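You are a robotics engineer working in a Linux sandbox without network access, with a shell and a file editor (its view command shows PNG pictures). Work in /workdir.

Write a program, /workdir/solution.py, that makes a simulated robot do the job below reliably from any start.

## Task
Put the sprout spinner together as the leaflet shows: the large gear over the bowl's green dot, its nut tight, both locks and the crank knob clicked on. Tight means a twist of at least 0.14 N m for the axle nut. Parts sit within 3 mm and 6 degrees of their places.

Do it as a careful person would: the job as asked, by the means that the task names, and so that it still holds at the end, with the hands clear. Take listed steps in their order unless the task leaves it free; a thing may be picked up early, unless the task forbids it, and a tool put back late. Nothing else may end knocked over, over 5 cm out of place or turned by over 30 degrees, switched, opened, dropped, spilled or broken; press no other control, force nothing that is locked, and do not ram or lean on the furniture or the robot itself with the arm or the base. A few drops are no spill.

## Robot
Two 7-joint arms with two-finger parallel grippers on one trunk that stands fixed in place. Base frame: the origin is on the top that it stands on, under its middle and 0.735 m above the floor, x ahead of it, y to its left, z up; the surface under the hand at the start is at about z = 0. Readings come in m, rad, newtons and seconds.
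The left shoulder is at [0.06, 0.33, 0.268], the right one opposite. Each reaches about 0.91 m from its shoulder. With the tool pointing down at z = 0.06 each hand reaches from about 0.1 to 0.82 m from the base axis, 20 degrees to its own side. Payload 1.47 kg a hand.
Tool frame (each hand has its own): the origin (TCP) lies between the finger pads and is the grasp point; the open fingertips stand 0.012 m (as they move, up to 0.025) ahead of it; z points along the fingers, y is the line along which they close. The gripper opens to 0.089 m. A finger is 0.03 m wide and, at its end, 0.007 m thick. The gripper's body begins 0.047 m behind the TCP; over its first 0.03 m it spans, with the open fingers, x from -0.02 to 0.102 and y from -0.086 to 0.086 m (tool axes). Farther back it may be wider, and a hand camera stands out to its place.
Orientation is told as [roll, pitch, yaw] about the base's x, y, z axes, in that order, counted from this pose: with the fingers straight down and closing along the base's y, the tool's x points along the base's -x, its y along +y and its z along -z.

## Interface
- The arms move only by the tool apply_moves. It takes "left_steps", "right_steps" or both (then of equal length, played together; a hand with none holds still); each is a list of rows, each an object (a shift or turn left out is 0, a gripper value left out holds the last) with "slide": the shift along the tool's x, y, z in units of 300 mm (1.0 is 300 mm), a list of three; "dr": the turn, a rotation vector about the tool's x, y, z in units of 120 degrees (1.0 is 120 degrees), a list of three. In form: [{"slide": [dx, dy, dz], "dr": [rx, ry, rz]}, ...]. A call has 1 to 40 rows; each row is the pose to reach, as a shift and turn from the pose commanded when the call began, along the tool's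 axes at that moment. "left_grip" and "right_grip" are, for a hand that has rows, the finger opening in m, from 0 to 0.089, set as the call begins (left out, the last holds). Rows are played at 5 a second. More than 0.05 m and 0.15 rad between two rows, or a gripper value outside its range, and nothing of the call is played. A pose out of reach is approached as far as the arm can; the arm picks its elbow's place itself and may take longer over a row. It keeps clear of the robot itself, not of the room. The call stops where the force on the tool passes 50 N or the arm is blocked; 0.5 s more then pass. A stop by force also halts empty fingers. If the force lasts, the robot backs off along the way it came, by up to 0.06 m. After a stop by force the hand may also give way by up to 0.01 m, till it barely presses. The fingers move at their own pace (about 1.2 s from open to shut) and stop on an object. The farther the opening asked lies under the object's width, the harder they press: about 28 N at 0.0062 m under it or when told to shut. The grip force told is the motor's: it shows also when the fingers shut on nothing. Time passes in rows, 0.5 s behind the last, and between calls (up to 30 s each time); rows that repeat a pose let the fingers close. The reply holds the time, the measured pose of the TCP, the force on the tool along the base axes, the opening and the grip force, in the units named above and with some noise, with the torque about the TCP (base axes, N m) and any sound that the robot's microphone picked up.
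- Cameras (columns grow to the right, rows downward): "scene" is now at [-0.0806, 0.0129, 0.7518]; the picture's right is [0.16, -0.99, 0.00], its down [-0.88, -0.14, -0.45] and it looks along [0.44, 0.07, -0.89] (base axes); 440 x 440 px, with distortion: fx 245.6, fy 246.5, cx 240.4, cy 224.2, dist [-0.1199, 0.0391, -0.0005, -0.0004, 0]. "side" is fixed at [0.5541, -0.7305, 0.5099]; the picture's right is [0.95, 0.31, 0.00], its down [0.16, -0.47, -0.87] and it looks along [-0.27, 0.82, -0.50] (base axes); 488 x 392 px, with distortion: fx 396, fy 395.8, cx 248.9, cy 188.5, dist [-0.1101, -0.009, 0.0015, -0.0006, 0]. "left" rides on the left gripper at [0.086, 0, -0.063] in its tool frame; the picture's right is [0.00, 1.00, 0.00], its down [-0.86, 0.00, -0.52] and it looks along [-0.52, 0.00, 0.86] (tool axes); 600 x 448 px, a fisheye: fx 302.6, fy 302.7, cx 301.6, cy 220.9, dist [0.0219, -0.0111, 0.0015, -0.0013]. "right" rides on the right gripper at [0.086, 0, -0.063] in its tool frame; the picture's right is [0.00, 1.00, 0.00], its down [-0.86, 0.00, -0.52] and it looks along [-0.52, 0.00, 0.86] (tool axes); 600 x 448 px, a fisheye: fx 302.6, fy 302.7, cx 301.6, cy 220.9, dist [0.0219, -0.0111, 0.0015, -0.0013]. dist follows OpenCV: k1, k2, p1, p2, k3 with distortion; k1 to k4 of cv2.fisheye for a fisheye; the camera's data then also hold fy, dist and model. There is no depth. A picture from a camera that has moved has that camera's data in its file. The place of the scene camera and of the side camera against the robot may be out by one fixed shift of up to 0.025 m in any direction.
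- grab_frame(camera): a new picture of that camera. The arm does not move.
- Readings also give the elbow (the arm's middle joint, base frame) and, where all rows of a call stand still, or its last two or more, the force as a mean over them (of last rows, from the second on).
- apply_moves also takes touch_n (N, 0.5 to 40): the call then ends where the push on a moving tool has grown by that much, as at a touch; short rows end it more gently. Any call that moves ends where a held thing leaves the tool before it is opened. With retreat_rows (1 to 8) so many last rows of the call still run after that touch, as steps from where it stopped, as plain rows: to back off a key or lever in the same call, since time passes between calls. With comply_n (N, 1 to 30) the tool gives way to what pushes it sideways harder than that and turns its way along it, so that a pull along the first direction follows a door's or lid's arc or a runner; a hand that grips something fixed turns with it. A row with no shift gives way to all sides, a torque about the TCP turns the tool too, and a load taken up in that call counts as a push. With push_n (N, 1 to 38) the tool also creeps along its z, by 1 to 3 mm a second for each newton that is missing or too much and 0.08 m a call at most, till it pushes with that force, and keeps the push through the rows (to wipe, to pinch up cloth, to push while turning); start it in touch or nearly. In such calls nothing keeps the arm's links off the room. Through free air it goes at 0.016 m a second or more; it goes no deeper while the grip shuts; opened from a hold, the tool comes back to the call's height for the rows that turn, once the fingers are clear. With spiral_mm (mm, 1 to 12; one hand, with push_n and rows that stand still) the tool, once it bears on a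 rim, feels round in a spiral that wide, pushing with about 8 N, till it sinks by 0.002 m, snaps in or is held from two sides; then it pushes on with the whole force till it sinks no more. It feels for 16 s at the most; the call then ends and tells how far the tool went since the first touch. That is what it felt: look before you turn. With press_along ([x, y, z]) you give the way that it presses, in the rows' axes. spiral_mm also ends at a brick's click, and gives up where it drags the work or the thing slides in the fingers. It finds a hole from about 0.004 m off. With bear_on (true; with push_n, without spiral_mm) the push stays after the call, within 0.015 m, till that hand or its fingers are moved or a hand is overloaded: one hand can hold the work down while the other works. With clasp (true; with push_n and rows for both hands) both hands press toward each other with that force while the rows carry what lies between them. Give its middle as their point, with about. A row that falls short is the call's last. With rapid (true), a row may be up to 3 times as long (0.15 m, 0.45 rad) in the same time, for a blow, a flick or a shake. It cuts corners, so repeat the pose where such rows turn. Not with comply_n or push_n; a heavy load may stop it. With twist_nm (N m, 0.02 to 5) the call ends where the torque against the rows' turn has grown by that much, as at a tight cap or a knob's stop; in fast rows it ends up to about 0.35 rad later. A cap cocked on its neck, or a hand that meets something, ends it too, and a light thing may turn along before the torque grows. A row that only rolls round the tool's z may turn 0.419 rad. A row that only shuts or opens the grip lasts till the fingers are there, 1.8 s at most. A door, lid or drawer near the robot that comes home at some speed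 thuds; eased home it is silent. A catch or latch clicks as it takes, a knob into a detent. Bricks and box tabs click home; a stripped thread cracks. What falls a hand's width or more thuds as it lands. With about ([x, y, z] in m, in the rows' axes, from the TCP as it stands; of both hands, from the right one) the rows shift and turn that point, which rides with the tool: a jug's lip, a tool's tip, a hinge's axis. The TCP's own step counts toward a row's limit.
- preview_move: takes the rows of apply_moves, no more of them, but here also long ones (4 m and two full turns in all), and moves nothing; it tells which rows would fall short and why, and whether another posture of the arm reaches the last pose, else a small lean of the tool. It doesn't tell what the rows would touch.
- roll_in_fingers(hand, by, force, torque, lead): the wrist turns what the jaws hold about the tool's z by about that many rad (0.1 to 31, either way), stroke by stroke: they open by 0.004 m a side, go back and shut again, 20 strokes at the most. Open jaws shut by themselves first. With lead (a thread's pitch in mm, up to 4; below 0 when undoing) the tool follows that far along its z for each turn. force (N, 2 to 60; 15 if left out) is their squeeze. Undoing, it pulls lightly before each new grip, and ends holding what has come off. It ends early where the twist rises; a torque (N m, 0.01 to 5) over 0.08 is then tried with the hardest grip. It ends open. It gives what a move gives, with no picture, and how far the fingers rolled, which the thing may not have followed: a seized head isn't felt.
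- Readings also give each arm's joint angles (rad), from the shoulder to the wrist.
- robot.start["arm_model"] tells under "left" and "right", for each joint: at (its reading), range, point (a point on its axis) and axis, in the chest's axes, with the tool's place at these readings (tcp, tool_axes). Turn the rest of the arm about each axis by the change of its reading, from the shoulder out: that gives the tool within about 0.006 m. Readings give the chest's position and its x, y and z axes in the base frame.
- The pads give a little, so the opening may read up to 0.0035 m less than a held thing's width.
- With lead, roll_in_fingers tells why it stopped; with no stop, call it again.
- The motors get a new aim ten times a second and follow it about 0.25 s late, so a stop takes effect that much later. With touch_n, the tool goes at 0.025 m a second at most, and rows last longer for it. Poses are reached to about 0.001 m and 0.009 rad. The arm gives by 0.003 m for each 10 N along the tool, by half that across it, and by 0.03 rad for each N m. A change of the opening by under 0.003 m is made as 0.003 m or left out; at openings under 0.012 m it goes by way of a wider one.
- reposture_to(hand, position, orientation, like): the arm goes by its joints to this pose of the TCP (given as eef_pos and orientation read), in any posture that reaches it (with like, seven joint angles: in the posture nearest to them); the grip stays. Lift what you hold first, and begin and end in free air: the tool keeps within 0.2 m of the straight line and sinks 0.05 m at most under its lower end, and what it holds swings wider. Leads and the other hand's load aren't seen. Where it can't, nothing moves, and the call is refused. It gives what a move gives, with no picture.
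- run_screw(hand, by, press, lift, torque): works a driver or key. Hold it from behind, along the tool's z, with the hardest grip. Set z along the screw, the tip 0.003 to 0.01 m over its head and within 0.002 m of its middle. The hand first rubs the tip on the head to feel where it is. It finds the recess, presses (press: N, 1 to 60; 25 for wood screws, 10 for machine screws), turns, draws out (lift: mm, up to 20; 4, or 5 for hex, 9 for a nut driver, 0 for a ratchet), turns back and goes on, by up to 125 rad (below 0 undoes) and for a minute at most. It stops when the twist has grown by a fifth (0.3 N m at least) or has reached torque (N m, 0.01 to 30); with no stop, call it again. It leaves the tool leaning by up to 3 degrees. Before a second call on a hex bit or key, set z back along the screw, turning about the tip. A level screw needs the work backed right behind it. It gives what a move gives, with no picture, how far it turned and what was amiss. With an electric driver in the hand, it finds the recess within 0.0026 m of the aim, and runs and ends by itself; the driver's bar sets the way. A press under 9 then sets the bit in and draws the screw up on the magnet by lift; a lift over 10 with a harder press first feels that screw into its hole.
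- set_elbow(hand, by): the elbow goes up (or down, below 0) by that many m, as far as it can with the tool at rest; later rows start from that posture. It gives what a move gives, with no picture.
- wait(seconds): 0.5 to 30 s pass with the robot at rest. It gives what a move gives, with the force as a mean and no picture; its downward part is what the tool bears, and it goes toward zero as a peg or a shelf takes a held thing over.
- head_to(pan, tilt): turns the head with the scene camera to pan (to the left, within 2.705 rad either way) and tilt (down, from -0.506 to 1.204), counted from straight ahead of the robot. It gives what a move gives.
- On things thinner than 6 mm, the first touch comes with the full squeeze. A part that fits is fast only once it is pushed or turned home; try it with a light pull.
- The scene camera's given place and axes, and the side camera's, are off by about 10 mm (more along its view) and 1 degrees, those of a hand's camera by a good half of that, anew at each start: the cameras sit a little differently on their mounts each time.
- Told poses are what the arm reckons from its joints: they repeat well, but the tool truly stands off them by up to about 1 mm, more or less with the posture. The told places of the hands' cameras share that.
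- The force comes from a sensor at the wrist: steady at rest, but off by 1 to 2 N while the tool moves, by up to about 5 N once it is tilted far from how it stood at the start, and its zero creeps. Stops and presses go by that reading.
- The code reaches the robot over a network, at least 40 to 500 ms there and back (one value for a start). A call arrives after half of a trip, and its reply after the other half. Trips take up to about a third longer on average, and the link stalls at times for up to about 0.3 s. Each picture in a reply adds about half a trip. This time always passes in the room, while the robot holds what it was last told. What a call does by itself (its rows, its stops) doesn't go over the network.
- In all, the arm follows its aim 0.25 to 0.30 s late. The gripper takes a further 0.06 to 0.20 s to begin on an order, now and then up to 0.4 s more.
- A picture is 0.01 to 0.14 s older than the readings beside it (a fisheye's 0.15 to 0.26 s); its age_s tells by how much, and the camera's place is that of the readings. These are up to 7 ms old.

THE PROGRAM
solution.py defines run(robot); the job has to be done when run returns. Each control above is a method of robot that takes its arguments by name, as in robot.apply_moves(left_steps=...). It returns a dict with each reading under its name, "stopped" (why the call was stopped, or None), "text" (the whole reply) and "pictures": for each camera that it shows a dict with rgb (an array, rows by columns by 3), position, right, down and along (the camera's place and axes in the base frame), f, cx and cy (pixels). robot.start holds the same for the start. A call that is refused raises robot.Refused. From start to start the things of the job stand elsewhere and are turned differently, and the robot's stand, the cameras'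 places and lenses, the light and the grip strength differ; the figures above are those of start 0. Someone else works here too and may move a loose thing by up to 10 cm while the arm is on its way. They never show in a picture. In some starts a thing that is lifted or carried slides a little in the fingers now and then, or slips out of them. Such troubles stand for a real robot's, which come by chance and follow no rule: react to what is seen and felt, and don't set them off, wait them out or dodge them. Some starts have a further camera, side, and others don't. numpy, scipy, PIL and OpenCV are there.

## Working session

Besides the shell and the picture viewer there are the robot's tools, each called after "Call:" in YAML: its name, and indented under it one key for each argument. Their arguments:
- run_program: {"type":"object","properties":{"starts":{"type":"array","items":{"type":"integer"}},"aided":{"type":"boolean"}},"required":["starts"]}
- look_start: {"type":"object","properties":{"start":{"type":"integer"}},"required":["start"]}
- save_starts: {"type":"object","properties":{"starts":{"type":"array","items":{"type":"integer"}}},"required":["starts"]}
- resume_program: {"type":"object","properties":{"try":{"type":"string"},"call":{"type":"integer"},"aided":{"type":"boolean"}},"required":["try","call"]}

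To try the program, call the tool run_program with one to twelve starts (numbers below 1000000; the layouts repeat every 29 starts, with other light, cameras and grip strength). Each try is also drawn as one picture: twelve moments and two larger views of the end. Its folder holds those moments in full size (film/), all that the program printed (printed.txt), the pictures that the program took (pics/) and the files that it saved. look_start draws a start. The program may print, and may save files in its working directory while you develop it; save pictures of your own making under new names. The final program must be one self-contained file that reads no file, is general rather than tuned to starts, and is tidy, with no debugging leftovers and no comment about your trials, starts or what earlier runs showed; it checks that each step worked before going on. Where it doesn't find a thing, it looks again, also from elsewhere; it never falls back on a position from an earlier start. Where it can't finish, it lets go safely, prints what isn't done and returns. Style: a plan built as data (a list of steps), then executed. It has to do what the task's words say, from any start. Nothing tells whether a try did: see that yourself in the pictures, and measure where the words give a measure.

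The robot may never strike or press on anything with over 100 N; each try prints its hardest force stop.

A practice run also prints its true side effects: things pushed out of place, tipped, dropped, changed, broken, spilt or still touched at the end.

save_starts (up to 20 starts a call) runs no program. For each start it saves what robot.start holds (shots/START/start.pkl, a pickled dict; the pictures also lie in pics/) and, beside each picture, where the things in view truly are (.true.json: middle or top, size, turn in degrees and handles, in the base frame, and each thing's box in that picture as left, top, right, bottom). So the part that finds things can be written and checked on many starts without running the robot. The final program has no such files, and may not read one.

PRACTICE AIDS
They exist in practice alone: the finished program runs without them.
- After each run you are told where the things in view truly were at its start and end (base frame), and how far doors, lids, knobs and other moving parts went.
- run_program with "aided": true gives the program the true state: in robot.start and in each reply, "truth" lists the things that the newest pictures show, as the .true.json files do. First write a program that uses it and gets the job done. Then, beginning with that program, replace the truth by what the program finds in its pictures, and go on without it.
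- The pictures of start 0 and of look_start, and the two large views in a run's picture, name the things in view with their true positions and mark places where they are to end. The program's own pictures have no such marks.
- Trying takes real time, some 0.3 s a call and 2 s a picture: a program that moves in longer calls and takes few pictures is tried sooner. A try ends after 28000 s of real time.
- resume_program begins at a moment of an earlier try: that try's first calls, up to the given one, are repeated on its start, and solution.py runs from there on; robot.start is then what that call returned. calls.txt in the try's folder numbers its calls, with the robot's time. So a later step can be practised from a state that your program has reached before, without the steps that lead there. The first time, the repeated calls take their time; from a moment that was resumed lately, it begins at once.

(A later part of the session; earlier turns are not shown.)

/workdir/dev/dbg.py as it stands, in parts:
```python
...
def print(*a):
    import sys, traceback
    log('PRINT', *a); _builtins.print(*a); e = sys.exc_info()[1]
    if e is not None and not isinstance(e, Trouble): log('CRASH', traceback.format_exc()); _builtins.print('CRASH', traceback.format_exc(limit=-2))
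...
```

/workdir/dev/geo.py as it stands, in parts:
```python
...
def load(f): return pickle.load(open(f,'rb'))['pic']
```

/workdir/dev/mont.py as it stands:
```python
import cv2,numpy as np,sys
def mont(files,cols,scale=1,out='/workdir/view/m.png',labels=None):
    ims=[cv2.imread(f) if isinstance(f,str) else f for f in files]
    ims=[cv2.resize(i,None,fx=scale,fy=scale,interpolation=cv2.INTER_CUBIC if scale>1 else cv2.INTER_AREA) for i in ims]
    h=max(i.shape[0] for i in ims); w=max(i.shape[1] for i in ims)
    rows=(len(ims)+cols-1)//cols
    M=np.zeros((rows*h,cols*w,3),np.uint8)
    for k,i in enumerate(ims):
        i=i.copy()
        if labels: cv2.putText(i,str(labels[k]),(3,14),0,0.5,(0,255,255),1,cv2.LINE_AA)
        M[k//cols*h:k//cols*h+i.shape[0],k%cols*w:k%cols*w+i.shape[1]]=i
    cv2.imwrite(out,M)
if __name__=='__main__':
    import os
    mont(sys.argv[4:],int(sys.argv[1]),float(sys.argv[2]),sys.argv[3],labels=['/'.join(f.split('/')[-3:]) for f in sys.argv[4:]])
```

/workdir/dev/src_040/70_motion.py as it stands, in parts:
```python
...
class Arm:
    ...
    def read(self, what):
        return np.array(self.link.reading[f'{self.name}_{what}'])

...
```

```bash
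cd /workdir; cat dev/t120.py; echo; cat dev/P.py; echo; cat dev/t41.py; cat dev/resume.py; cat dev/S.py
```

```text
import sys,glob,cv2,numpy as np
from mont import mont
d='/workdir/runs/'+sys.argv[1].replace('_','_start')+'/pics/'
fs=[f for f in sorted(glob.glob(d+'*.png')) if int(sys.argv[2])<=int(f.split('/')[-1][:3])<=int(sys.argv[3])]
ims=[]
for f in fs:
    im=cv2.resize(cv2.imread(f)[:390,60:540],(320,260),interpolation=cv2.INTER_AREA); cv2.putText(im,f.split('/')[-1][:5],(3,15),0,.5,(0,255,255),1); ims.append(im)
while len(ims)%5: ims.append(ims[0]*0)
cv2.imwrite('/workdir/view/m.png',np.vstack([np.hstack(ims[i:i+5]) for i in range(0,len(ims),5)]))

"""Views from the pics folder of a plain run."""
from D import *
import json
ST=start(0); W0=Workspace(FakeRobot(ST))
class Plain:
    def __init__(s,name,bowl=None,calib=()):
        s.dir='/workdir/runs/'+name.replace('_','_start')+'/pics/'; s.cams={h:Camera() for h in ('left','right')}; s.cache={}
        s.files={int(f.split('/')[-1][:3]):f for f in sorted(glob.glob(s.dir+'*.png')) if not f.split('/')[-1].startswith('000')}
        ks=sorted(s.files); s.survey=[s.view(k) for k in ks[:5]]
        for v in s.survey: v.learn_cast(WORK_STRIP)
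        f=f'/tmp/pcal_{name}.pkl'
        if bowl is not None and not os.path.exists(f):
            for h,c in s.cams.items():
                vs=[s.view(k) for k in (calib or ks[5:15]) if s.view(k).cam==h]
                r=fit(BOWL,bowl,vs,slack(3,0,0,2),(16,12,8,6,5,3,2,2,1.5),camera=c); print(h,len(vs),r.quality,untwist(c.mount)*1000)
            pickle.dump({h:c.mount for h,c in s.cams.items()},open(f,'wb'))
        if os.path.exists(f):
            for h,m in pickle.load(open(f,'rb')).items(): s.cams[h].mount=m
    def view(s,k,gap=WIDEST):
        if k not in s.cache:
            f=s.files[k]; p=json.load(open(f[:-3]+'json')); p['rgb']=np.ascontiguousarray(cv2.imread(f)[:,:,::-1]); h=f.split('_')[-1][:-4]
            tool=told_frame(p)@inverse(W0.arms[h=='right'].lens)
            v=View(p,s.cams[h],np.concatenate([W0.columns,POLE_BALLS,[[*a.base,.06] for a in W0.arms],moved_balls(tool,hand_balls(gap))])); v.cam,v.k,v.tool=h,k,tool; s.cache[k]=v
        return s.cache[k]

exec(open('/workdir/dev/S.py').read())
from mock import Mock
import warnings; warnings.simplefilter('ignore')
import traceback
G=globals(); QMAX=[0]
BYNAME={k.name:k for k in PARTS}
class M(Mock):
    def apply_moves(s,**k):
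        r=Mock.apply_moves(s,**k); r['stopped']=None
        for h in s.c:
            if k.get(h+'_grip')==0: r[h+'_finger_gap']=s.width
        return r
    def reposture_to(s,**k): QMAX[0]=max(QMAX[0],k['like'][0]); r=Mock.reposture_to(s,**k); r['stopped']=None; return r
    def grab_frame(s,camera): return Mock.grab_frame(s,camera)
class _U(pickle.Unpickler):
    def persistent_load(s,i): return None if i=='robot' else next(k for k in (*PARTS,POLE,FLANGE,BOARD) if k.name==i)
    def find_class(s,m,n): return G[n] if n in ('Workspace','Link','Arm','Chain','Camera','Thing','Kind','Solid','Room','View','Band') else super().find_class(m,n)
def world(n,i=3):
    import glob
    d=sorted(glob.glob(f'/workdir/runs/*_start{n}/step{i}.pkl'))[-1]; w=_U(open(d,'rb')).load()
    w.failures=0; w.room.rough=False; w.keep_out=np.array([[*a.base[:2],z,.084] for a in w.arms for z in np.linspace(.054,.268,7)]); [(setattr(a,'dead_ends',[]),setattr(a,'engaged',False)) for a in w.arms]; w.room.field=(ndimage.distance_transform_edt((w.room.heights[...,None]<=np.arange(0,TALLEST+.2,CELL))&(w.room.within_walls(.04)[...,None]|(np.arange(0,TALLEST+.2,CELL)<TALLEST)))-.5)*CELL
    st=pickle.load(open(os.path.dirname(d).replace('033_','032_')+'/start.pkl','rb')); m=M(G,st); m.r={k:v for k,v in w.link.reading.items() if k!='pictures'}; w.link.robot=m
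    for a in w.arms: a.camera.offset=np.zeros(3)
    w.setbacks=[]
    return m,w
def world0(n):
    d=pickle.load(open(f'/tmp/world_{n}.pkl','rb')); m=M(G,d['st']); w=Workspace(m)
    w.parts=[Thing(BYNAME[k],T) for k,T in d['parts']]; w.boards=[Thing(Kind('board','board',(rod(0,10,.5,core=c),)),T) for c,T in d['boards']]
    w.room=Room.__new__(Room); w.room.rough=False; w.room.heights,w.room.table=d['heights'],d['table']
    w.room.field=(ndimage.distance_transform_edt(d['heights'][...,None]<=np.arange(0,TALLEST+.2,CELL))-.5)*CELL
    w.mounted=[next(t for t in w.parts if t.kind is BOWL)]
    return m,w
class FV:
    def __init__(s,arm): s.eye=place_of(arm.tool@arm.lens)
    def up_to(s,p): return s
Workspace.snap=lambda w,arm: FV(arm)
def view_of(space,thing,view): return view
def locate(space,thing):
    if getattr(thing,'after',None) is not None: thing.pose,thing.after=thing.after,None
    if getattr(thing,'put',0): thing.pose=shift(Z*(ground_at(space.boards,thing.middle)-thing.bottom))@thing.pose
    look_twice(space,thing)
pd=put_down
def put_down(space,arm,site): arm.load.put=1; arm.load.after=site.after; pd(space,arm,site)
def fit(kind,T,*a,**k): return Fit(T,.5,1)
def slide_on(arm,seat,target): arm.go(target@inverse(arm.hold)); return True
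def secure(space): pass
def refine(kind,T,*a,**k): return Fit(T,.5,1)
def mark_evidence(*a): return None,np.array([0,1,3.])
def inspect(space,thing,seat): look_twice(space,thing); return True
def lean(kind,G): return f'{math.atan2(-(G[:3,2]@np.cross(G[:3,1],Z)),-G[2,2])/DEG:.0f}'
nm=next_move
def next_move(space,thing,seat):
    t0=time.time(); arm,band,tool,site=nm(space,thing,seat); space.link.robot.width=band.shut; g=inverse(thing.pose)@tool; k=thing.kind
    c=carry(inverse(g),np.array([*band.at,np.mean(band.z)])*MM)
    OUT.append(f"{k.name[:5]}:{arm.name[0]}{'*'*k.bands.index(band)} a{lean(k,g)} u{c[0]*1000:.0f} d{(fingertip(band.shut)-c[2])*1000:.0f} t{tilt_of(tool@spin(X,math.pi))/DEG:.0f}"+('' if site is seat else f' RELAY{tilt_of(site.pose)/DEG:.0f}')+(f' [{time.time()-t0:.0f}s]' if time.time()-t0>3 else ''))
    return arm,band,tool,site
tr=Workspace.travel
def travel(s,arm,target,then=()):
    try: tr(s,arm,target,then)
    except Trouble as e:
        goal=arm.chain.posture(target)
        if goal is not None and os.environ.get('V'):
            print('travel failed',e,OUT[-1:],'load',arm.load and arm.load.kind.name,arm.q.round(2),goal.round(2),'ends',s.posture_clearance(arm,np.array([arm.q,goal])))
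            print('  routes',np.array([s.route_clearance(arm,st)*1000 for st in arm.routes(goal)]).round().astype(int))
        raise
Workspace.travel=travel
if __name__=='__main__':
  for n in map(int,sys.argv[1:]):
    m,w=world(n); OUT=[]; t0=time.time()
    for t in w.parts:
        if os.environ.get('FLIP') and t.kind in (SMALL_GEAR,LARGE_GEAR):
            t.pose=resting_pose(t.kind,attitude((180 if t.kind.small else -168.5)*DEG,n),t.middle*[1,1,0],ground_at(w.boards,t.middle))
    for step in [s for s in PLAN if s.action is mount]:
        seat=copy.copy(step.arguments[0]); up=seat.finish is screw_tight
        for w.failures in range(5):
            try:
                fin=seat.finish; s2=Seat(seat.kind,seat.host,seat.at,seat.heights,rest,seat.sweep,seat.travel)
                object.__setattr__(s2,'site',seat.site); mount(w,s2); break
            except Trouble as e:
                OUT.append(f'!!{e}'); recover(w)
        else: break
    print(n,f'sim {m.r["time"]:.0f} cpu {time.time()-t0:.0f}',' | '.join(OUT), 'setbacks',len(w.setbacks))
    try: withdraw(w); print('   pin',round(yaw_of(w.mounted_part(LARGE_GEAR).pose)/DEG),'max q1 %.2f'%QMAX[0],[place_of(a.tool).round(2) for a in w.arms])
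    except Exception as e: print('   withdraw',e)
    QMAX[0]=0
RESUME = ('/workdir/runs/032_start150/step13.pkl', 13, 16)
import glob as _g
for _f in sorted(_g.glob('/workdir/dev/src/[0-9]*.py')): exec(compile(open(_f).read(),_f,'exec'))
import pickle, sys, time, glob, os
np.set_printoptions(precision=3,suppress=True,linewidth=220)
def start(s): return pickle.load(open(f'/workdir/shots/{s}/start.pkl','rb'))
```

```bash
cd /workdir; sed -n '455,530p' runs/040_start215/calls.txt | paste - - - ; python - <<'E'
import json,glob,numpy as np
for f in sorted(glob.glob('/workdir/runs/040_start215/pics/*.json')):
    k=int(f.split('/')[-1][:3])
    if 455<=k<=535:
        p=json.load(open(f)); print(f.split('/')[-1], np.round(p['position'],3), np.round(p['along'],2))
E
cd dev; python t120.py 040_215 470 535
```

```text
455 1075.4 s reposture_to	456 1079.0 s reposture_to	457 1079.2 s grab_frame
458 1082.4 s apply_moves	459 1084.7 s apply_moves	460 1086.1 s apply_moves
461 1087.4 s apply_moves	462 1089.9 s apply_moves	463 1091.2 s apply_moves
464 1094.7 s apply_moves	465 1096.7 s apply_moves	466 1098.8 s reposture_to
467 1101.3 s reposture_to	468 1103.2 s reposture_to	469 1103.3 s grab_frame
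470 1105.2 s reposture_to	471 1106.7 s reposture_to	472 1109.4 s reposture_to
473 1109.6 s grab_frame	474 1112.2 s reposture_to	475 1115.1 s reposture_to
476 1117.2 s reposture_to	477 1117.4 s grab_frame	478 1123.2 s reposture_to
479 1123.4 s grab_frame	480 1128.2 s reposture_to	481 1128.4 s grab_frame
482 1133.0 s reposture_to	483 1136.5 s reposture_to	484 1138.2 s reposture_to
485 1138.3 s grab_frame	486 1142.1 s reposture_to	487 1144.2 s reposture_to
488 1146.1 s reposture_to	489 1147.3 s reposture_to	490 1147.5 s grab_frame
491 1151.5 s reposture_to	492 1151.7 s grab_frame	493 1153.4 s reposture_to
494 1153.5 s grab_frame	495 1155.9 s reposture_to	496 1156.1 s grab_frame
497 1157.7 s reposture_to	498 1157.9 s grab_frame	499 1160.0 s reposture_to
500 1160.1 s grab_frame	501 1164.4 s reposture_to	502 1164.5 s grab_frame
503 1166.3 s reposture_to	504 1166.5 s grab_frame	505 1169.8 s reposture_to
506 1170.0 s grab_frame	507 1173.6 s reposture_to	508 1173.8 s grab_frame
509 1177.7 s reposture_to	510 1177.9 s grab_frame	511 1182.6 s reposture_to
512 1182.7 s grab_frame	513 1185.8 s reposture_to	514 1188.0 s reposture_to
515 1188.2 s grab_frame	516 1192.0 s reposture_to	517 1193.8 s reposture_to
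518 1193.9 s grab_frame	519 1195.5 s reposture_to	520 1195.7 s grab_frame
521 1198.0 s reposture_to	522 1198.1 s grab_frame	523 1199.9 s reposture_to
524 1201.6 s reposture_to	525 1201.8 s grab_frame	526 1204.2 s reposture_to
527 1204.3 s grab_frame	528 1208.9 s reposture_to	529 1210.7 s reposture_to
530 1210.9 s grab_frame		
494_left.json [0.184 0.342 0.265] [ 0.21 -0.17 -0.96]
497_right.json [ 0.353 -0.137  0.175] [-0.  0. -1.]
501_left.json [ 0.336 -0.029  0.127] [ 0.13 -0.71 -0.69]
503_left.json [0.184 0.343 0.265] [ 0.21 -0.18 -0.96]
506_right.json [ 0.354 -0.137  0.175] [-0.  0. -1.]
508_right.json [ 0.409 -0.04   0.127] [-0.36 -0.63 -0.69]
514_left.json [ 0.317 -0.159  0.19 ] [ 0.27  0.11 -0.96]
527_right.json [0.215 0.317 0.271] [-0. -0. -1.]
531_left.json [ 0.355 -0.14   0.305] [ 0.  0. -1.]
535_right.json [0.315 0.074 0.214] [ 0.13 -0.71 -0.69]
```

View /workdir/view/m.png

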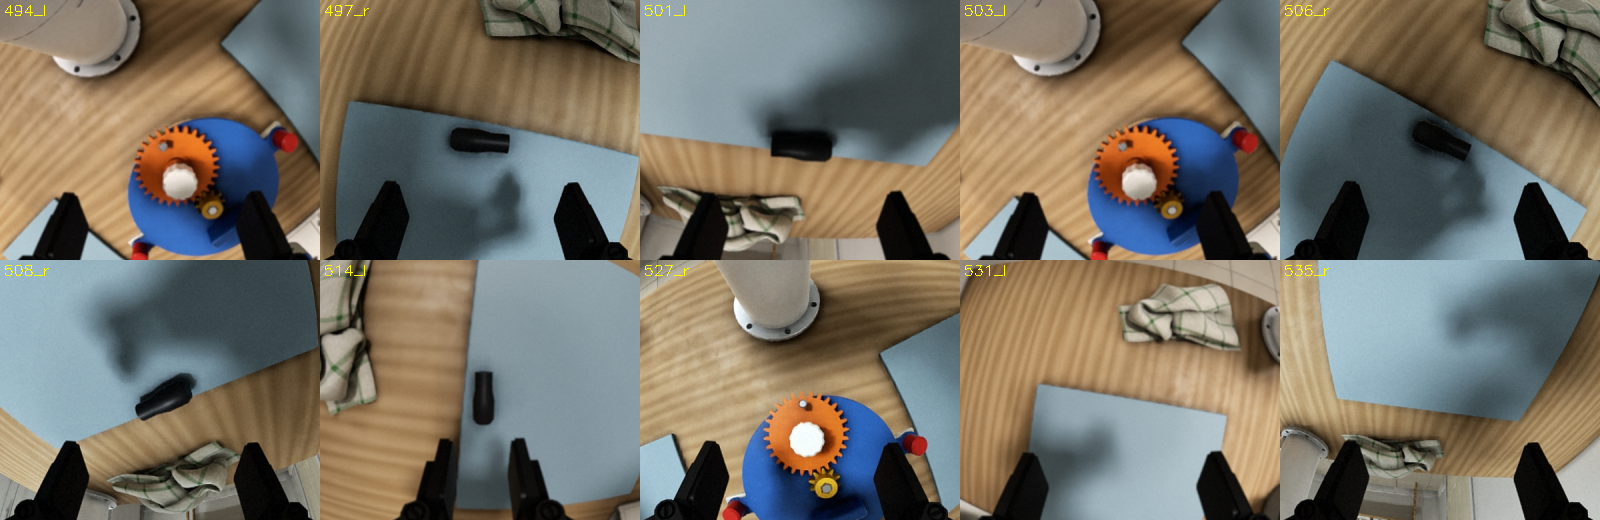

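```bash
cd /workdir; for d in runs/0[2-4]*_start*; do n=$(grep -c "slipped out" $d/printed.txt); e=$(tail -3 $d/printed.txt | grep -E "put together|Not done" | cut -c1-60); if [ "$n" != 0 ]; then echo "$d $(grep -o 'the [a-z ]* slipped' $d/printed.txt | uniq | tr '\n' ';') => $e"; fi; done; ls -d runs/0[2-4]*_start* | wc -l; for b in 030 032 034 038 039 040; do echo $b $(ls -d runs/${b}_start* | wc -l); done; cd dev; ls ../runs/040_start213/pics | tail -8; python t120.py 040_213 440 470
```

```text
runs/023_start10 the large gear slipped; => The spinner is put together.
runs/023_start2 the lock slipped; => Not done: click the first lock on; click the second lock on;
runs/023_start22 the lock slipped; => Not done: screw the nut tight; click the knob onto the crank
runs/023_start5 the large gear slipped; => Not done: click the knob onto the crank pin; take the hands 
runs/024_start13 the basket slipped; => The spinner is put together.
runs/024_start14 the knob slipped; => The spinner is put together.
runs/024_start23 the large gear slipped; => The spinner is put together.
runs/024_start5 the large gear slipped; => Not done: large gear onto the axle; screw the nut tight; cli
runs/024_start6 the knob slipped; => Not done: click the knob onto the crank pin; take the hands 
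runs/026_start21 the large gear slipped; => The spinner is put together.
runs/027_start28 the drive disc slipped;the lid slipped; => The spinner is put together.
runs/027_start70 the drive disc slipped; => The spinner is put together.
runs/028_start122 the large gear slipped; => The spinner is put together.
runs/028_start125 the large gear slipped; => The spinner is put together.
runs/028_start126 the large gear slipped; => The spinner is put together.
runs/029_start130 the large gear slipped;the knob slipped; => The spinner is put together.
runs/029_start139 the drive disc slipped; => The spinner is put together.
runs/030_start143 the basket slipped;the large gear slipped; => The spinner is put together.
runs/030_start150 the basket slipped;the large gear slipped; => Not done: large gear onto the axle; screw the nut tight; cli
runs/031_start157 the basket slipped;the drive disc slipped;the lock slipped; => Not done: large gear onto the axle; screw the nut tight; cli
runs/031_start161 the large gear slipped; => The spinner is put together.
runs/032_start149 the large gear slipped; => The spinner is put together.
runs/032_start150 the lid slipped;the nut slipped; => Not done: screw the nut tight; click the knob onto the crank
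runs/032_start157 the lid slipped; => Not done: slide the spinner out if it stands too close for t
runs/034_start164 the large gear slipped; => Not done: large gear onto the axle; screw the nut tight; cli
runs/034_start166 the basket slipped; => The spinner is put together.
runs/034_start167 the large gear slipped; => The spinner is put together.
runs/034_start169 the lock slipped; => The spinner is put together.
runs/034_start171 the small gear slipped;the large gear slipped; => Not done: click the knob onto the crank pin; take the hands 
runs/038_start188 the drive disc slipped;the large gear slipped; => The spinner is put together.
runs/039_start199 the knob slipped; => The spinner is put together.
runs/039_start200 the lock slipped; => The spinner is put together.
runs/039_start205 the drive disc slipped; => The spinner is put together.
runs/040_start215 the knob slipped; => Not done: click the knob onto the crank pin; take the hands 
173
030 12
032 6
034 12
038 10
039 10
040 10
564_right.json
564_right.png
568_left.json
568_left.png
570_left.json
570_left.png
576_right.json
576_right.png
```

```bash
cd /workdir; cat dev/src/20_kinematics.py; cat dev/dbg.py dev/rec.py
```

```text
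# ---------------------------------------------------------------- the robot's shape and kinematics

FINGERS_DOWN = np.diag([-1.0, 1.0, -1.0])
WIDEST = 0.0888
PAD_HALF_WIDTH, PAD_LENGTH = 15 * MM, 32 * MM
JOINT_MARGINS = np.array([0.08, 0.08, 0.08, 0.04, 0.08, 0.08, 0.15])

# Balls that fill a finger: x, outward from the pad, back from the tip, radius (mm).
FINGER = [(x, out, 0.2, 0.2) for x in (-14.8, 14.8) for out in (0.8, 6.8)]
FINGER += [(x, 3.5, back, 3.5) for back in (3.5, 11) for x in (-11.5, -6, 0, 6, 11.5)]
FINGER += [(x, 6, back, 6) for back in (21, 29, 37) for x in (-9, 0, 9)]
FINGER += [(x, *ball) for ball in ((9, 45, 9), (17, 55, 10), (26, 65, 11), (30, 75, 12)) for x in (-9, 9)]
# Balls that fill the gripper's body, its plug and its camera: x, y, z in the tool frame, radius (mm).
BODY = [(0, y, -76, 26) for y in (-30, 0, 30)] + [(0, y, z, 38) for y in (-22, 22) for z in (-110, -140)]
BODY += [(0, 0, -175, 46), (0, 0, -215, 48), (0, 0, -255, 50), (50, 0, -100, 18)]
BODY += [(-47, y, z, 15) for y in (-8, 8) for z in (-89, -108)]
BODY += [(x, y, z, 14) for x in (78, 94) for y in (-10, 10) for z in (-66, -88)]
HAND_BULK = np.array([(0, 0, -20, 65), (30, 0, -85, 90), (0, 0, -170, 60), (0, 0, -240, 60)]) * MM


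def fingertip(gap):
    """How far the tips stand ahead of the TCP: the fingers swing on links as they open."""
    return math.sqrt(0.055 ** 2 - (gap / 2 - 0.009) ** 2) - 0.0297


def finger_balls(gap):
    x, out, back, radius = np.array(FINGER).T * MM
    return np.concatenate([np.c_[x, side * (gap / 2 + out), fingertip(gap) - back, radius] for side in (-1, 1)])


def hand_balls(*gaps):
    return np.concatenate([np.array(BODY) * MM] + [finger_balls(gap) for gap in gaps])


def moved_balls(T, balls):
    centres = carry(T, balls[:, :3])
    return np.concatenate([centres, np.broadcast_to(balls[:, 3:], centres.shape[:-1] + (1,))], -1)


class Chain:
    """Kinematics of one arm. The inverse keeps the elbow upright over the line from shoulder to wrist."""

    def __init__(self, model, chest, axes):
        axes = np.array(axes)
        self.low, self.high = np.array(model['range']).T
        self.low[5] = 0  # The arm finds no way back from a wrist bent the other way.
        self.point = np.array(chest) + np.array(model['point']) @ axes
        self.axis = unit(np.array(model['axis']) @ axes)
        self.tool = pose(Rotation.from_matrix((np.array(model['tool_axes']) @ axes).T).as_matrix(),
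                         np.array(chest) + np.array(model['tcp']) @ axes)
        to_zero = np.array(self.links(-np.array(model['at'])))
        self.point = apply(to_zero[:, :3, :3], self.point) + place_of(to_zero)
        self.axis, self.tool = apply(to_zero[:, :3, :3], self.axis), to_zero[6] @ self.tool
        self.shoulder, _, upper, elbow, wrist, _, _ = self.point
        fore = wrist + dot(elbow - wrist, self.axis[4]) * self.axis[4]
        self.column = np.array([[*self.shoulder[:2], z, 0.058] for z in np.linspace(0.03, self.shoulder[2], 7)])
        self.keep_out = np.array([[*self.shoulder[:2], z, 0.084] for z in np.linspace(0.054, self.shoulder[2], 7)])
        out = self.axis[1] * np.sign(self.axis[1] @ self.shoulder)
        self.inner = [(1, self.shoulder + t * (upper - self.shoulder) - aside * out, 0.06)
                      for t, aside in ((0, 0), (0, 0.07), (0.3, 0.06), (0.45, 0), (0.7, 0))]
        self.outer = [(2, elbow + aside * out, 0.05) for aside in (-0.052, 0, 0.052)]
        self.outer += [(2, self.shoulder + 0.85 * (upper - self.shoulder) - 0.02 * out, 0.055)]
        self.outer += [(3, (elbow + fore) / 2 + 0.15 * (wrist - fore) + 0.065 * out, 0.04)]
        self.outer += [(3, fore + t * (wrist - fore) + aside * out, 0.055)
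                       for t, aside in ((0.3, 0.035), (0.35, 0), (0.6, 0), (0.8, 0))]
        self.outer += [(4, wrist + aside * out, 0.05) for aside in (-0.02, 0.04)]

    def links(self, q):
        """For postures q, each link's motion away from the zero posture."""
        motions = [about(self.point[j], spin(self.axis[j], q[..., j])) for j in range(7)]
        return list(itertools.accumulate(motions, np.matmul))

    def forward(self, q):
        return self.links(q)[6] @ self.tool

    def balls(self, q):
        """Balls that fill the upper arm, and balls that fill the arm from the elbow to the wrist."""
        links = self.links(q)
        return [np.concatenate([moved_balls(links[j], np.r_[p, r][None]) for j, p, r in group], -2)
                for group in (self.inner, self.outer)]

    def solve(self, tools, q7):
        """The postures that bring the wrist to its place for given last joints, and by how much each is askew."""
        a, (S, _, _, E, W, _, G) = self.axis, self.point
        hand = tools @ inverse(self.tool) @ about(G, spin(a[6], -q7))
        reach, pitch_axis, roll_axis = carry(hand, W) - S, hand[..., :3, :3] @ a[5], hand[..., :3, :3] @ a[6]
        with np.errstate(invalid='ignore'):
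            bend = np.arccos((dot(reach, reach) - dot(W - E, W - E) - dot(E - S, E - S))
                             / (2 * length(W - E) * length(E - S)))
        q4 = angle_about(a[3], W - E, E - S) % (2 * math.pi) + bend
        q1 = angle_about(a[0], E - S, reach)
        q2 = angle_about(a[1], turn(a[3], q4) @ (W - E) + E - S, apply(turn(a[0], -q1), reach))
        to_forearm = turn(a[3], -q4) @ turn(a[1], -q2) @ turn(a[0], -q1)
        pitch_axis, roll_axis = apply(to_forearm, pitch_axis), apply(to_forearm, roll_axis)
        q5 = angle_about(a[4], a[5], pitch_axis)
        q6 = angle_about(a[5], a[6], apply(turn(a[4], -q5), roll_axis))
        return np.stack(np.broadcast_arrays(q1, q2, 0, q4, q5, q6, q7), -1), pitch_axis @ a[4]

    def strain(self, q):
        """How awkward postures are: wrist twisted or behind the pole, arm stretched, joints near their ends.

        Out of the joints' range it is infinite.
        """
        room = np.minimum(q - self.low, self.high - q)
        strain = 0.3 * q[..., 4] ** 2 + 6 * ramp(q[..., 0], 1.45, 1.9) + 3 * ramp(q[..., 3], 1.0, 0.4) ** 2
        strain += 2 * (ramp(room, 0.35, 0) ** 2).sum(-1)
        return np.where((room > JOINT_MARGINS).all(-1) & (abs(q[..., 4]) < 2), strain, np.inf)

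    def postures(self, tools):
        """The easiest posture for each tool pose; NaN where there is none."""
        q7 = np.linspace(self.low[6], self.high[6], 33)
        askew = self.solve(tools[:, None], q7)[1]
        which, at = np.nonzero(askew[:, :-1] * askew[:, 1:] < 0)
        before, after = askew[which, at], askew[which, at + 1]
        found, askew = self.solve(tools[which], q7[at] + (q7[1] - q7[0]) * before / (before - after))
        strain, best = np.where(abs(askew) < 0.01, self.strain(found), np.inf), np.full((len(tools), 7), np.nan)
        for i in np.argsort(-strain):
            if np.isfinite(strain[i]):
                best[which[i]] = found[i]
        return best

    def posture(self, tool):
        q = self.postures(tool[None])[0]
        return q if np.isfinite(q).all() else None
# ---- practice only: tracing
_R = None
_NAMES = {'bowl': 'spinner bowl', 'basket': 'spinner basket', 'drive disc': 'drive disc', 'lid': 'spinner lid', 'small gear': 'small gear',
          'large gear': 'large gear', 'lock': 'lid lock', 'nut': 'axle nut', 'knob': 'black crank knob'}
_truth = {}
def _vs(thing, T=None):
    T = thing.pose if T is None else T
    mid = carry(T, thing.kind.middle); s = f'{thing.kind.name} mid{np.round(mid * 1000, 1).tolist()} tilt {tilt_of(T) / DEG:.1f} yaw {yaw_of(T) / DEG:.1f}'
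    c = [t for t in _truth.get('t', []) if t['name'].startswith(_NAMES.get(thing.kind.name, '?'))]
    if c:
        t = min(c, key=lambda t: length(np.array(t.get('centre', t.get('middle', [9, 9, 9]))) - mid))
        if 'centre' in t: s += f" ERR{np.round((carry(T, Z * (thing.kind.skin[:, 2].max() / 2)) - t['centre']) * 1000, 1).tolist()} ttilt {t.get('tilt', 0)} tyaw {t.get('yaw')}"
    return s
def _trace(name, after=None, owner=None):
    f = getattr(owner, name) if owner else globals()[name]
    def g(*a, **k):
        old = _R.tag; _R.tag = name if not owner else old; t0 = _time.process_time()
        if not owner: log(f'> {name}', *[x.kind.name for x in a if hasattr(x, 'kind')], *[x.name for x in a if isinstance(x, Arm)])
        try: r = f(*a, **k)
        except Trouble as e:
            log(f'< {name} TROUBLE {e}'); raise
        finally: _R.tag = old
        if after: log(f'< {name} cpu {_time.process_time() - t0:.1f}', after(r, *a, **k))
        return r
    g.__name__ = name
    if owner: setattr(owner, name, g)
    else: globals()[name] = g
    return g
def _grip(r, space, thing, seat):
    arm, band, tool, site = r; g = inverse(thing.pose) @ tool; k = thing.kind
    c = carry(inverse(g), np.array([*band.at, np.mean(band.z)]) * MM)
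    return (f"{arm.name} {'SPARE ' * k.bands.index(band)}a{math.atan2(-(g[:3, 2] @ np.cross(g[:3, 1], Z)), -g[2, 2]) / DEG:.0f} u{c[0] * 1000:.0f} d{(fingertip(band.shut) - c[2]) * 1000:.1f} "
            f"t{tilt_of(tool @ spin(X, math.pi)) / DEG:.0f} " + ('SEAT' if site is seat else f'RELAY{tilt_of(site.pose) / DEG:.0f} {np.round(place_of(site.pose), 3).tolist()}'))
_fits = []
_fit0 = fit
def fit(*a, **k):
    r = _fit0(*a, **k); _fits.append(r); del _fits[:-9]; return r
def _last(): return f'q {_fits[-1].quality:.2f} seen {_fits[-1].share_seen:.2f}'
_refine0 = refine
def refine(kind, T, views, leeway, **k):
    r = _refine0(kind, T, views, leeway, **k)
    if _R.tag in ('inspect', 'find_spinner', 'find_crank_pin') and (_R.tag != 'inspect' or leeway[2] < MM): log(f'   refine q {r.quality:.2f} seen {r.share_seen:.2f}', _vs(Thing(kind, r.pose)))
    return r
_hold0 = check_hold
def check_hold(arm, view):
    h0 = arm.hold; _fits.clear(); _hold0(arm, view); d = untwist(inverse(h0) @ arm.hold)
    log('< check_hold', f'q {_fits[0].quality:.2f} seen {_fits[0].share_seen:.2f} far {max(f.quality for f in _fits[1:]):.2f}', 'change', np.round(np.r_[d[:3] * 1000, d[3:] / DEG], 1).tolist(), _vs(arm.load))
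_marks0 = mark_evidence
def mark_evidence(kind, T, views):
    r = _marks0(kind, T, views)
    if _R.tag == 'find_crank_pin': log('   marks', np.round(np.sort(r[1])[-3:], 2).tolist())
    return r
_snap0 = Workspace.snap
def _snap(space, arm):
    _R.state = lambda: {'parts': [(t.kind.name, t.pose) for t in space.parts], 'mounted': [space.parts.index(t) for t in space.mounted],
                        'boards': [(b.kind.solids[0].core, b.pose) for b in space.boards],
                        'loads': [(space.parts.index(a.load) if a.load else None, a.hold) for a in space.arms],
                        'offsets': [a.camera.offset for a in space.arms], 'fallen': [t.fallen for t in space.parts]}
    return _snap0(space, arm)
Workspace.snap = _snap
_trace('chart_table', lambda r, space: ''.join('\n     ' + _vs(t) for t in space.parts))
_trace('calibrate', lambda r, space, arm, bowl: f'{np.round(untwist(arm.camera.mount) * 1000, 1).tolist()}')
_trace('locate', lambda r, space, thing: _vs(thing))
_trace('best_nearby', lambda r, space, thing, views: f'q {r.quality:.2f} ' + _vs(thing, r.pose))
_trace('next_move', _grip)
_trace('best_slide', lambda r, space, seat: f'{np.round(r * 1000).tolist()}')
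_trace('take_hold')
_trace('pick_up', lambda r, space, thing, arm, band, tool: _last() + ' ' + _vs(thing))
_trace('check_spinner', lambda r, space, view: f'{r} ' + _last() + ' ' + _vs(spinner_body(space), _fits[-1].pose))
_trace('find_crank_pin', lambda r, space: _vs(space.mounted_part(LARGE_GEAR)))
_trace('calibrate_cameras', lambda r, space: f'{np.round(space.arms[0].camera.offset * 1000, 2).tolist()}')
_trace('inspect', lambda r, space, thing, seat: _vs(thing))
_trace('slide_on', lambda r, arm, seat, target: f'{r} short {(arm.load.pose[2, 3] - target[2, 3]) * 1000:.1f} off {np.round(place_of(arm.load.pose - target)[:2] * 1000, 1).tolist()}')
for _n in ('put_down', 'carry_to', 'let_go', 'find_spinner', 'tell_ends_apart', 'photograph_table', 'push_with_fingertips', 'lift_clear', 'give_up', 'recognise_aloft'): _trace(_n)
_trace('travel', owner=Workspace)
_carry_out0 = carry_out
class _P(_pickle.Pickler):
    def persistent_id(self, o):
        if isinstance(o, Kind) and o.name != 'board': return o.name
        if isinstance(o, Recorder): return 'robot'
class _U(_pickle.Unpickler):
    def persistent_load(self, i): return _R if i == 'robot' else next(k for k in (*PARTS, POLE, FLANGE, BOARD) if k.name == i)
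    def find_class(self, m, n): return globals()[n] if n in ('Workspace', 'Link', 'Arm', 'Chain', 'Camera', 'Thing', 'Kind', 'Solid', 'Room', 'View', 'Band') else super().find_class(m, n)
def carry_out(space, step):
    i = PLAN.index(step); log(f'=== STEP {i} {step.text} call {_R.n} t={space.link.reading["time"]:.0f}'); _R.tag = step.action.__name__
    if i >= 3:
        try:
            keep = space.overview, space.link.reading, space.room.field
            space.overview, space.link.reading, space.room.field = [], {k: v for k, v in keep[1].items() if k != 'pictures'}, None
            _P(open(f'step{i}.pkl', 'wb')).dump(space)
        except Exception as e: log('checkpoint failed', e)
        space.overview, space.link.reading, space.room.field = keep
    return _carry_out0(space, step)
def print(*a):
    import sys, traceback
    log('PRINT', *a); _builtins.print(*a); e = sys.exc_info()[1]
    if e is not None and not isinstance(e, Trouble): log('CRASH', traceback.format_exc()); _builtins.print('CRASH', traceback.format_exc(limit=-2))
PLAN = [Step(s.text, globals()[s.action.__name__] if s.action.__name__ != 'g' else s.action, s.arguments) for s in PLAN]
_run0 = run
def run(robot):
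    global _R, PLAN
    import sys, types, traceback
    m = types.ModuleType(__name__); m.__dict__.update(globals()); sys.modules.setdefault(__name__, m)
    _R = Recorder(robot); _R.on_truth = lambda t: _truth.update(t=t)
    _pickle.dump(robot.start, open('start.pkl', 'wb'))
    try:
        if 'RESUME' not in globals(): return _run0(_R)
        space = _U(open(RESUME[0], 'rb')).load(); space.link.reading = robot.start; [setattr(a, 'engaged', False) for a in space.arms]
        _l = np.arange(0, TALLEST + 0.2, CELL); space.room.field = (ndimage.distance_transform_edt((space.room.heights[..., None] <= _l) & (space.room.within_walls(.04)[..., None] | (_l < TALLEST))) - 0.5) * CELL
        for step in PLAN[RESUME[1]:RESUME[2]]:
            if not carry_out(space, step): return print('not done')
    except Exception:
        log(traceback.format_exc()); _builtins.print(traceback.format_exc(limit=-3))
    finally: log(f'=== END t={_R.last["time"]:.0f} wall {_time.time() - _R.t0:.0f}')
import pickle as _pickle, time as _time, os as _os, builtins as _builtins
_log = open('log.txt', 'w', buffering=1)
def log(*a): _builtins.print(*a, file=_log)


class Recorder:
    """Practice only: logs every call and keeps every picture with the readings beside it."""
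    def __init__(self, robot):
        self.robot, self.Refused, self.start, self.n = robot, robot.Refused, robot.start, 0
        self.last, self.tag, self.shots, self.t0 = robot.start, '', 0, _time.time()
        self.calls = open('calls.pkl', 'wb')
    def __getattr__(self, name):
        def call(**k):
            short = {a: (len(v) if a.endswith('steps') else np.round(v, 4).tolist() if not isinstance(v, (str, bool)) else v) for a, v in k.items() if a not in ('position', 'orientation', 'like')}
            self.n += 1
            try: r = getattr(self.robot, name)(**k)
            except self.Refused as e:
                log(f'  #{self.n} REFUSED', name, short, e); _pickle.dump((self.n, name, k, str(e)), self.calls); self.calls.flush(); raise
            _pickle.dump((self.n, name, k, {a: v for a, v in r.items() if a != 'pictures'}), self.calls); self.calls.flush()
            if name == 'grab_frame':
                if r.get('truth'): self.on_truth(r['truth'])
                self.shots += 1
                _pickle.dump({'pic': r['pictures'][k['camera']], 'cam': k['camera'], 'truth': r.get('truth'), 'tag': self.tag, 'state': self.state(),
                              'read': {a: v for a, v in self.last.items() if a not in ('pictures', 'arm_model')}}, open(f'v{self.n:04d}.pkl', 'wb'))
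                log(f'  #{self.n} snap {k["camera"]} {self.tag}')
            elif name == 'preview_move':
                if 'every row' not in r['text']: log(f'  #{self.n} preview', short, r['text'][:400].replace('\n', ' | '))
            else:
                self.last = r; h = k.get('hand') or ('left' if 'left_steps' in k else 'right')
                known = ('time', 'chest', 'head pan', 'left_', 'right_', 'stops so far', 'left joints allow', 'right joints allow')
                extra = [l for l in r['text'].split('\n') if not l.startswith(known)]
                f = lambda a, s=1, d=1: np.round(np.array(r[h + '_' + a]) * s, d).tolist()
                log(f'  #{self.n} t={r["time"]:.1f} w={_time.time() - self.t0:.0f} {name[:6]} {short} p{f("eef_pos", 1000)} F{f("contact_force")} M{f("moment", 1, 2)} gap {f("finger_gap", 1000)} q{f("joint angles", 1, 2)}', *extra)
            return r
        return call
```

```bash
cd /workdir; for d in runs/02[3-9]_start* runs/03[128]_start*; do if [ -f $d/log.txt ] && grep -q "slipped out" $d/printed.txt; then echo "=== $d"; python - $d <<'E'
import sys,re
L=open(sys.argv[1]+'/log.txt').read().split('\n')
for i,l in enumerate(L):
    if l.startswith('PRINT') and 'slipped out' in l:
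        calls=[x for x in L[:i] if re.match(r'  #\d+ t=',x)][-3:]
        print(l[:110])
        for c in calls:
            m=re.match(r'  #(\d+) t=([\d.]+) w=\d+ (\w+) .* p(\[.*?\]) F.* gap ([\d.-]+) q\[.*?\](.*)',c)
            if m: print('    ',m[1],m[2],m[3],m[4],m[5],m[6][:100])
        nx=[x for x in L[i:] if x.startswith('< locate') or x.startswith('< best_nearby')][:1]
        nl=[x for x in L[i:] if x.startswith('< locate cpu')][:1]
        print('     ->',[x[:120] for x in nl])
E
fi; done 2>&1 | cut -c1-200 | tail -150
```

```text
     347 871.5 apply_ [113.3, -499.4, 81.6] 18.8 
     348 874.4 repost [286.7, -479.1, 259.5] 0.0  heard: thud stopped (right hand): the held thing left the tool; the commanded pose is now the measu
     -> ['< locate cpu 1.0 knob mid[234.9, -611.4, 32.0] tilt 0.0 yaw -0.2 ERR[-0.1, -0.4, -0.0] ttilt 0 tyaw 76.0']
=== runs/024_start23
PRINT large gear onto the axle: the large gear slipped out of the fingers
     424 829.1 apply_ [162.6, -391.2, 31.6] 88.8 
     425 831.1 apply_ [162.8, -391.4, 31.8] 74.4 
     426 833.5 apply_ [162.5, -391.6, 68.0] 38.8  stopped in row 9 (right hand): the held thing left the tool; the commanded pose is now the measured
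     -> ['< locate cpu 2.2 large gear mid[160.5, -395.0, 13.1] tilt 11.3 yaw -81.8 ERR[-1.2, 0.1, -1.5] ttilt 11 tyaw -82.0']
=== runs/024_start5
PRINT large gear onto the axle: the large gear slipped out of the fingers
     304 594.9 apply_ [159.9, -434.1, 259.6] 74.5 
     305 596.7 repost [359.8, 330.2, 550.5] 88.7 
     306 600.2 repost [309.5, -293.3, 228.2] 37.1  stopped (right hand): the held thing left the tool; the commanded pose is now the measured one
     -> ['< locate cpu 6.1 large gear mid[372.5, -357.7, 14.0] tilt 180.0 yaw 0.0 ERR[-1.5, -0.7, 1.5] ttilt 177 tyaw 68.0']
=== runs/024_start6
PRINT click the knob onto the crank pin: the knob slipped out of the fingers
     502 1141.2 apply_ [144.8, -406.4, 87.7] 17.5 
     503 1143.2 repost [145.7, -406.3, 330.3] 17.5 
     504 1147.3 repost [365.8, -423.7, 335.5] 0.0  heard: thud stopped (right hand): the held thing left the tool; the commanded pose is now the measu
     -> []
=== runs/026_start21
PRINT large gear onto the axle: the large gear slipped out of the fingers
     261 532.9 apply_ [159.3, -439.1, 79.5] 74.4 
     262 535.7 repost [464.5, 220.2, 359.5] 88.4 
     263 537.6 repost [160.6, -439.0, 180.0] 36.3  heard: thud stopped (right hand): the held thing left the tool; the commanded pose is now the measu
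     -> ['< locate cpu 3.6 large gear mid[144.4, -460.2, 7.0] tilt 0.0 yaw -80.0 ERR[-1.6, 0.8, -0.5] ttilt 0 tyaw -80.0']
PRINT large gear onto the axle: the large gear slipped out of the fingers
     289 599.3 apply_ [141.0, -459.3, 74.4] 74.4 
     290 601.0 repost [142.4, -459.3, 179.9] 74.4 
     291 604.1 repost [301.1, -125.0, 180.8] 48.8  stopped (right hand): the held thing left the tool; the commanded pose is now the measured one
     -> ['< locate cpu 4.5 large gear mid[167.5, -217.9, 8.5] tilt 167.7 yaw 13.1 ERR[-0.8, 0.8, -0.9] ttilt 168 tyaw 92.0']
=== runs/027_start28
PRINT drive disc onto the basket: the drive disc slipped out of the fingers
     92 165.1 apply_ [395.3, 527.2, 105.8] 10.2 
     93 166.3 repost [395.5, 528.5, 180.7] 6.1  heard: thud
     94 167.0 repost [395.6, 528.6, 180.6] 0.0  stopped (left hand): the held thing left the tool; the commanded pose is now the measured one
     -> ['< locate cpu 1.0 drive disc mid[397.4, 530.4, 17.3] tilt 7.9 yaw 27.6 ERR[0.4, 0.2, -0.8] ttilt 8 tyaw 36.0']
PRINT drive disc onto the basket: the drive disc slipped out of the fingers
     106 187.0 apply_ [397.4, 534.2, 55.0] 21.1 
     107 188.5 apply_ [397.4, 534.2, 55.0] 10.2 
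     108 190.3 apply_ [397.2, 534.2, 89.0] 0.0  stopped in row 7 (left hand): the held thing left the tool; the commanded pose is now the measured 
     -> ['< locate cpu 1.0 drive disc mid[396.7, 535.7, 17.2] tilt 7.2 yaw 20.9 ERR[-0.4, 1.3, -0.9] ttilt 8 tyaw 41.0']
PRINT lid on, its axle over the green dot: the lid slipped out of the fingers
     154 268.6 apply_ [426.1, -205.2, 41.4] 24.0 
     155 270.1 apply_ [426.1, -205.2, 41.5] 12.2 
     156 272.7 apply_ [426.4, -205.5, 90.4] 0.0  stopped in row 12 (right hand): the held thing left the tool; the commanded pose is now the measure
     -> ['< locate cpu 3.1 lid mid[392.6, -208.0, 24.5] tilt 0.0 yaw -87.3 ERR[-0.4, -0.0, 0.5] ttilt 0 tyaw -87.0']
=== runs/027_start70
PRINT drive disc onto the basket: the drive disc slipped out of the fingers
     98 174.1 apply_ [438.9, 725.6, 106.9] 10.4 
     99 175.5 repost [438.9, 725.4, 249.4] 10.4 
     100 177.1 repost [437.9, 476.5, 297.6] 0.0  heard: thud stopped (left hand): the held thing left the tool; the commanded pose is now the measur
     -> ['< locate cpu 1.1 drive disc mid[464.7, 537.1, 20.0] tilt 0.0 yaw -16.3 ERR[-0.3, 0.1, -0.0] ttilt 0 tyaw -19.0']
=== runs/028_start122
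PRINT large gear onto the axle: the large gear slipped out of the fingers
     327 562.4 apply_ [236.8, -230.7, 34.1] 88.7 
     328 564.4 apply_ [237.0, -230.7, 34.3] 74.3 
     329 566.3 apply_ [236.6, -231.2, 67.3] 55.3  stopped in row 8 (right hand): the held thing left the tool; the commanded pose is now the measured
     -> ['< locate cpu 2.2 large gear mid[239.4, -230.7, 17.0] tilt 0.0 yaw -93.3 ERR[-0.6, -0.7, -0.5] ttilt 0 tyaw -93.0']
=== runs/028_start125
PRINT large gear onto the axle: the large gear slipped out of the fingers
     290 563.5 repost [269.3, -190.8, 198.4] 88.6 
     292 566.5 repost [359.9, -330.2, 549.9] 88.6 
     293 568.4 repost [305.7, -168.7, 210.9] 45.8  stopped (left hand): the held thing left the tool; the commanded pose is now the measured one
     -> ['< locate cpu 5.8 large gear mid[309.9, -175.3, 106.1] tilt 23.9 yaw -170.7 ERR[-1.0, 3.8, -3.7] ttilt 21 tyaw -179.0']
=== runs/028_start126
PRINT large gear onto the axle: the large gear slipped out of the fingers
     280 605.3 repost [286.6, -321.4, 179.9] 74.3 
     281 609.3 repost [242.1, -91.5, 179.9] 74.0 
     282 610.9 repost [241.4, -91.9, 158.7] 38.9  stopped (right hand): the held thing left the tool; the commanded pose is now the measured one
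     -> ['< locate cpu 2.1 large gear mid[184.9, -178.0, 7.0] tilt 0.0 yaw 70.8 ERR[-0.1, 1.0, -0.5] ttilt 0 tyaw 71.0']
=== runs/029_start130
PRINT large gear onto the axle: the large gear slipped out of the fingers
     274 486.6 apply_ [230.4, -196.2, 140.7] 74.3 
     275 487.6 apply_ [230.3, -196.2, 140.7] 74.3 
     276 489.4 apply_ [229.4, -193.1, 138.4] 47.1  stopped in row 6 (right hand): the held thing left the tool; the commanded pose is now the measured
     -> ['< locate cpu 3.8 large gear mid[236.1, -201.0, 95.8] tilt 2.3 yaw 126.9 ERR[1.1, -0.2, -1.7] ttilt 0 tyaw 128.0']
PRINT click the knob onto the crank pin: the knob slipped out of the fingers
     372 823.9 apply_ [107.3, -501.6, 79.9] 18.9 
     373 826.9 repost [218.2, -566.0, 142.8] 18.9 
     374 828.8 repost [455.1, -448.1, 287.6] 0.0  heard: thud stopped (right hand): the held thing left the tool; the commanded pose is now the measu
     -> ['< locate cpu 4.0 knob mid[484.6, -388.3, 22.0] tilt 180.0 yaw 0.0 ERR[-2.4, -0.3, -0.0] ttilt 180 tyaw 168.0']
PRINT click the knob onto the crank pin: the knob slipped out of the fingers
     419 928.0 apply_ [413.4, -471.6, 92.1] 18.9 
     420 930.1 repost [440.1, -567.9, 163.3] 18.9 
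     422 931.5 repost [423.1, -527.7, 202.3] 0.0  heard: thud stopped (right hand): the held thing left the tool; the commanded pose is now the measu
     -> ['< locate cpu 1.8 knob mid[396.7, -573.1, 19.5] tilt 90.0 yaw 64.8 ERR[-0.3, -0.1, -0.5] ttilt 90 tyaw -26.0']
=== runs/029_start139
PRINT drive disc onto the basket: the drive disc slipped out of the fingers
     103 194.3 apply_ [356.9, 209.2, 57.5] 20.8 
     104 195.8 apply_ [357.0, 209.1, 57.5] 9.9 
     105 198.8 apply_ [357.1, 209.9, 107.6] 0.0  stopped in row 11 (right hand): the held thing left the tool; the commanded pose is now the measure
     -> ['< locate cpu 1.1 drive disc mid[357.2, 212.9, 18.4] tilt 9.9 yaw 117.2 ERR[0.2, 1.1, -0.8] ttilt 9 tyaw 125.0']
=== runs/031_start157
PRINT basket onto the centre pin: the basket slipped out of the fingers
     69 135.3 repost [293.1, 314.8, 154.5] 17.7 
     71 136.8 apply_ [293.7, 313.5, 154.6] 17.7 
     72 138.4 apply_ [293.3, 313.7, 131.7] 0.0  stopped in row 5 (left hand): the held thing left the tool; the commanded pose is now the measured 
     -> ['< locate cpu 3.0 basket mid[287.6, 303.9, 55.6] tilt 0.5 yaw 121.5 ERR[-0.4, -0.1, -0.4] ttilt 1 tyaw 165.0']
PRINT drive disc onto the basket: the drive disc slipped out of the fingers
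     122 234.0 apply_ [438.7, 726.3, 57.3] 21.5 
     123 235.5 apply_ [438.7, 726.3, 57.5] 9.6 
     124 238.6 apply_ [439.1, 725.9, 107.2] 0.0  stopped in row 12 (left hand): the held thing left the tool; the commanded pose is now the measured
     -> ['< locate cpu 1.0 drive disc mid[439.8, 724.1, 20.0] tilt 0.0 yaw 10.0 ERR[-0.2, 0.1, -0.0] ttilt 0 tyaw 15.0']
PRINT click the second lock on: the lock slipped out of the fingers
     240 460.3 apply_ [228.0, -171.4, 29.9] 18.0 
     241 463.3 apply_ [228.0, -171.4, 80.1] 18.0 
     242 465.4 repost [238.4, -143.6, 85.2] 0.0  stopped (left hand): the held thing left the tool; the commanded pose is now the measured one
     -> ['< locate cpu 3.0 lock mid[226.1, -175.7, 9.0] tilt 90.0 yaw -109.9 ERR[0.1, -1.7, -0.0] ttilt 90 tyaw 160.0']
=== runs/031_start161
PRINT large gear onto the axle: the large gear slipped out of the fingers
     380 831.1 repost [318.5, -481.4, 550.3] 86.5 
     381 832.6 repost [369.3, -263.7, 180.6] 74.2 
     382 834.8 repost [334.2, -102.6, 190.9] 46.9  heard: thud stopped (left hand): the held thing left the tool; the commanded pose is now the measur
     -> ['< locate cpu 2.6 large gear mid[393.9, -112.2, 9.3] tilt 168.5 yaw -42.4 ERR[0.4, 0.3, -0.1] ttilt 168 tyaw 145.0']
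=== runs/032_start149
PRINT capsize: the large gear slipped out of the fingers
     313 723.9 apply_ [141.7, -462.9, 29.2] 74.5 
     314 727.3 apply_ [141.3, -462.8, 78.5] 74.5 
     315 730.0 repost [208.6, -525.4, 114.3] 40.9  stopped (right hand): the held thing left the tool; the commanded pose is now the measured one
     -> ['< locate cpu 5.3 large gear mid[203.3, -535.3, 17.0] tilt 0.0 yaw -146.6 ERR[0.3, -1.3, -0.5] ttilt 0 tyaw -147.0']
=== runs/032_start150
PRINT lid on, its axle over the green dot: the lid slipped out of the fingers
     145 245.7 repost [465.0, 221.7, 360.4] 89.0 
     146 248.3 repost [374.2, -172.4, 329.8] 12.2 
     147 249.2 repost [377.0, -172.3, 322.3] 0.0  heard: thud stopped (right hand): the held thing left the tool; the commanded pose is now the measu
     -> ['< locate cpu 0.9 lid mid[182.5, -211.5, 14.5] tilt 0.0 yaw 170.8 ERR[0.5, -1.5, 0.5] ttilt 0 tyaw 165.0']
PRINT screw the nut tight: the nut slipped out of the fingers
     506 989.0 repost [469.1, -428.7, 298.9] 24.3 
     507 991.0 repost [431.3, -420.2, 250.0] 24.3 
     508 992.4 repost [459.3, -430.4, 156.4] 0.0  stopped (right hand): the force on the tool passed its limit at 50 N (the readings are from after t
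     -> []
=== runs/032_start157
PRINT lid on, its axle over the green dot: the lid slipped out of the fingers
     141 265.9 apply_ [434.5, 0.5, 40.9] 11.9 
     142 268.8 apply_ [434.0, 0.6, 90.8] 11.9 
     143 270.2 repost [435.1, 0.3, 172.3] 0.0  stopped (left hand): the held thing left the tool; the commanded pose is now the measured one
     -> ['< locate cpu 1.4 lid mid[401.5, -1.8, 24.5] tilt 0.0 yaw -89.6 ERR[0.5, 0.2, 0.5] ttilt 0 tyaw -90.0']
=== runs/038_start188
PRINT drive disc onto the basket: the drive disc slipped out of the fingers
     100 177.9 apply_ [462.6, 156.3, 107.6] 9.2 
     101 179.2 repost [464.9, -438.8, 360.0] 88.8 
     102 180.8 repost [461.8, 156.1, 330.4] 2.3  heard: thud
     -> ['< locate cpu 1.2 drive disc mid[459.8, 157.1, 20.0] tilt 0.0 yaw -3.6 ERR[-0.2, 0.1, -0.0] ttilt 0 tyaw -84.0']
PRINT large gear onto the axle: the large gear slipped out of the fingers
     298 538.2 apply_ [137.6, -551.5, 93.2] 6.8 
     299 539.6 repost [137.4, -551.1, 180.0] 6.8 
     300 541.3 repost [183.9, -526.8, 177.3] 0.0  heard: thud stopped (right hand): the held thing left the tool; the commanded pose is now the measu
     -> ['< locate cpu 5.0 large gear mid[176.5, -558.5, 17.0] tilt 0.0 yaw 93.8 ERR[0.5, -0.5, -0.5] ttilt 0 tyaw 94.0']
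```

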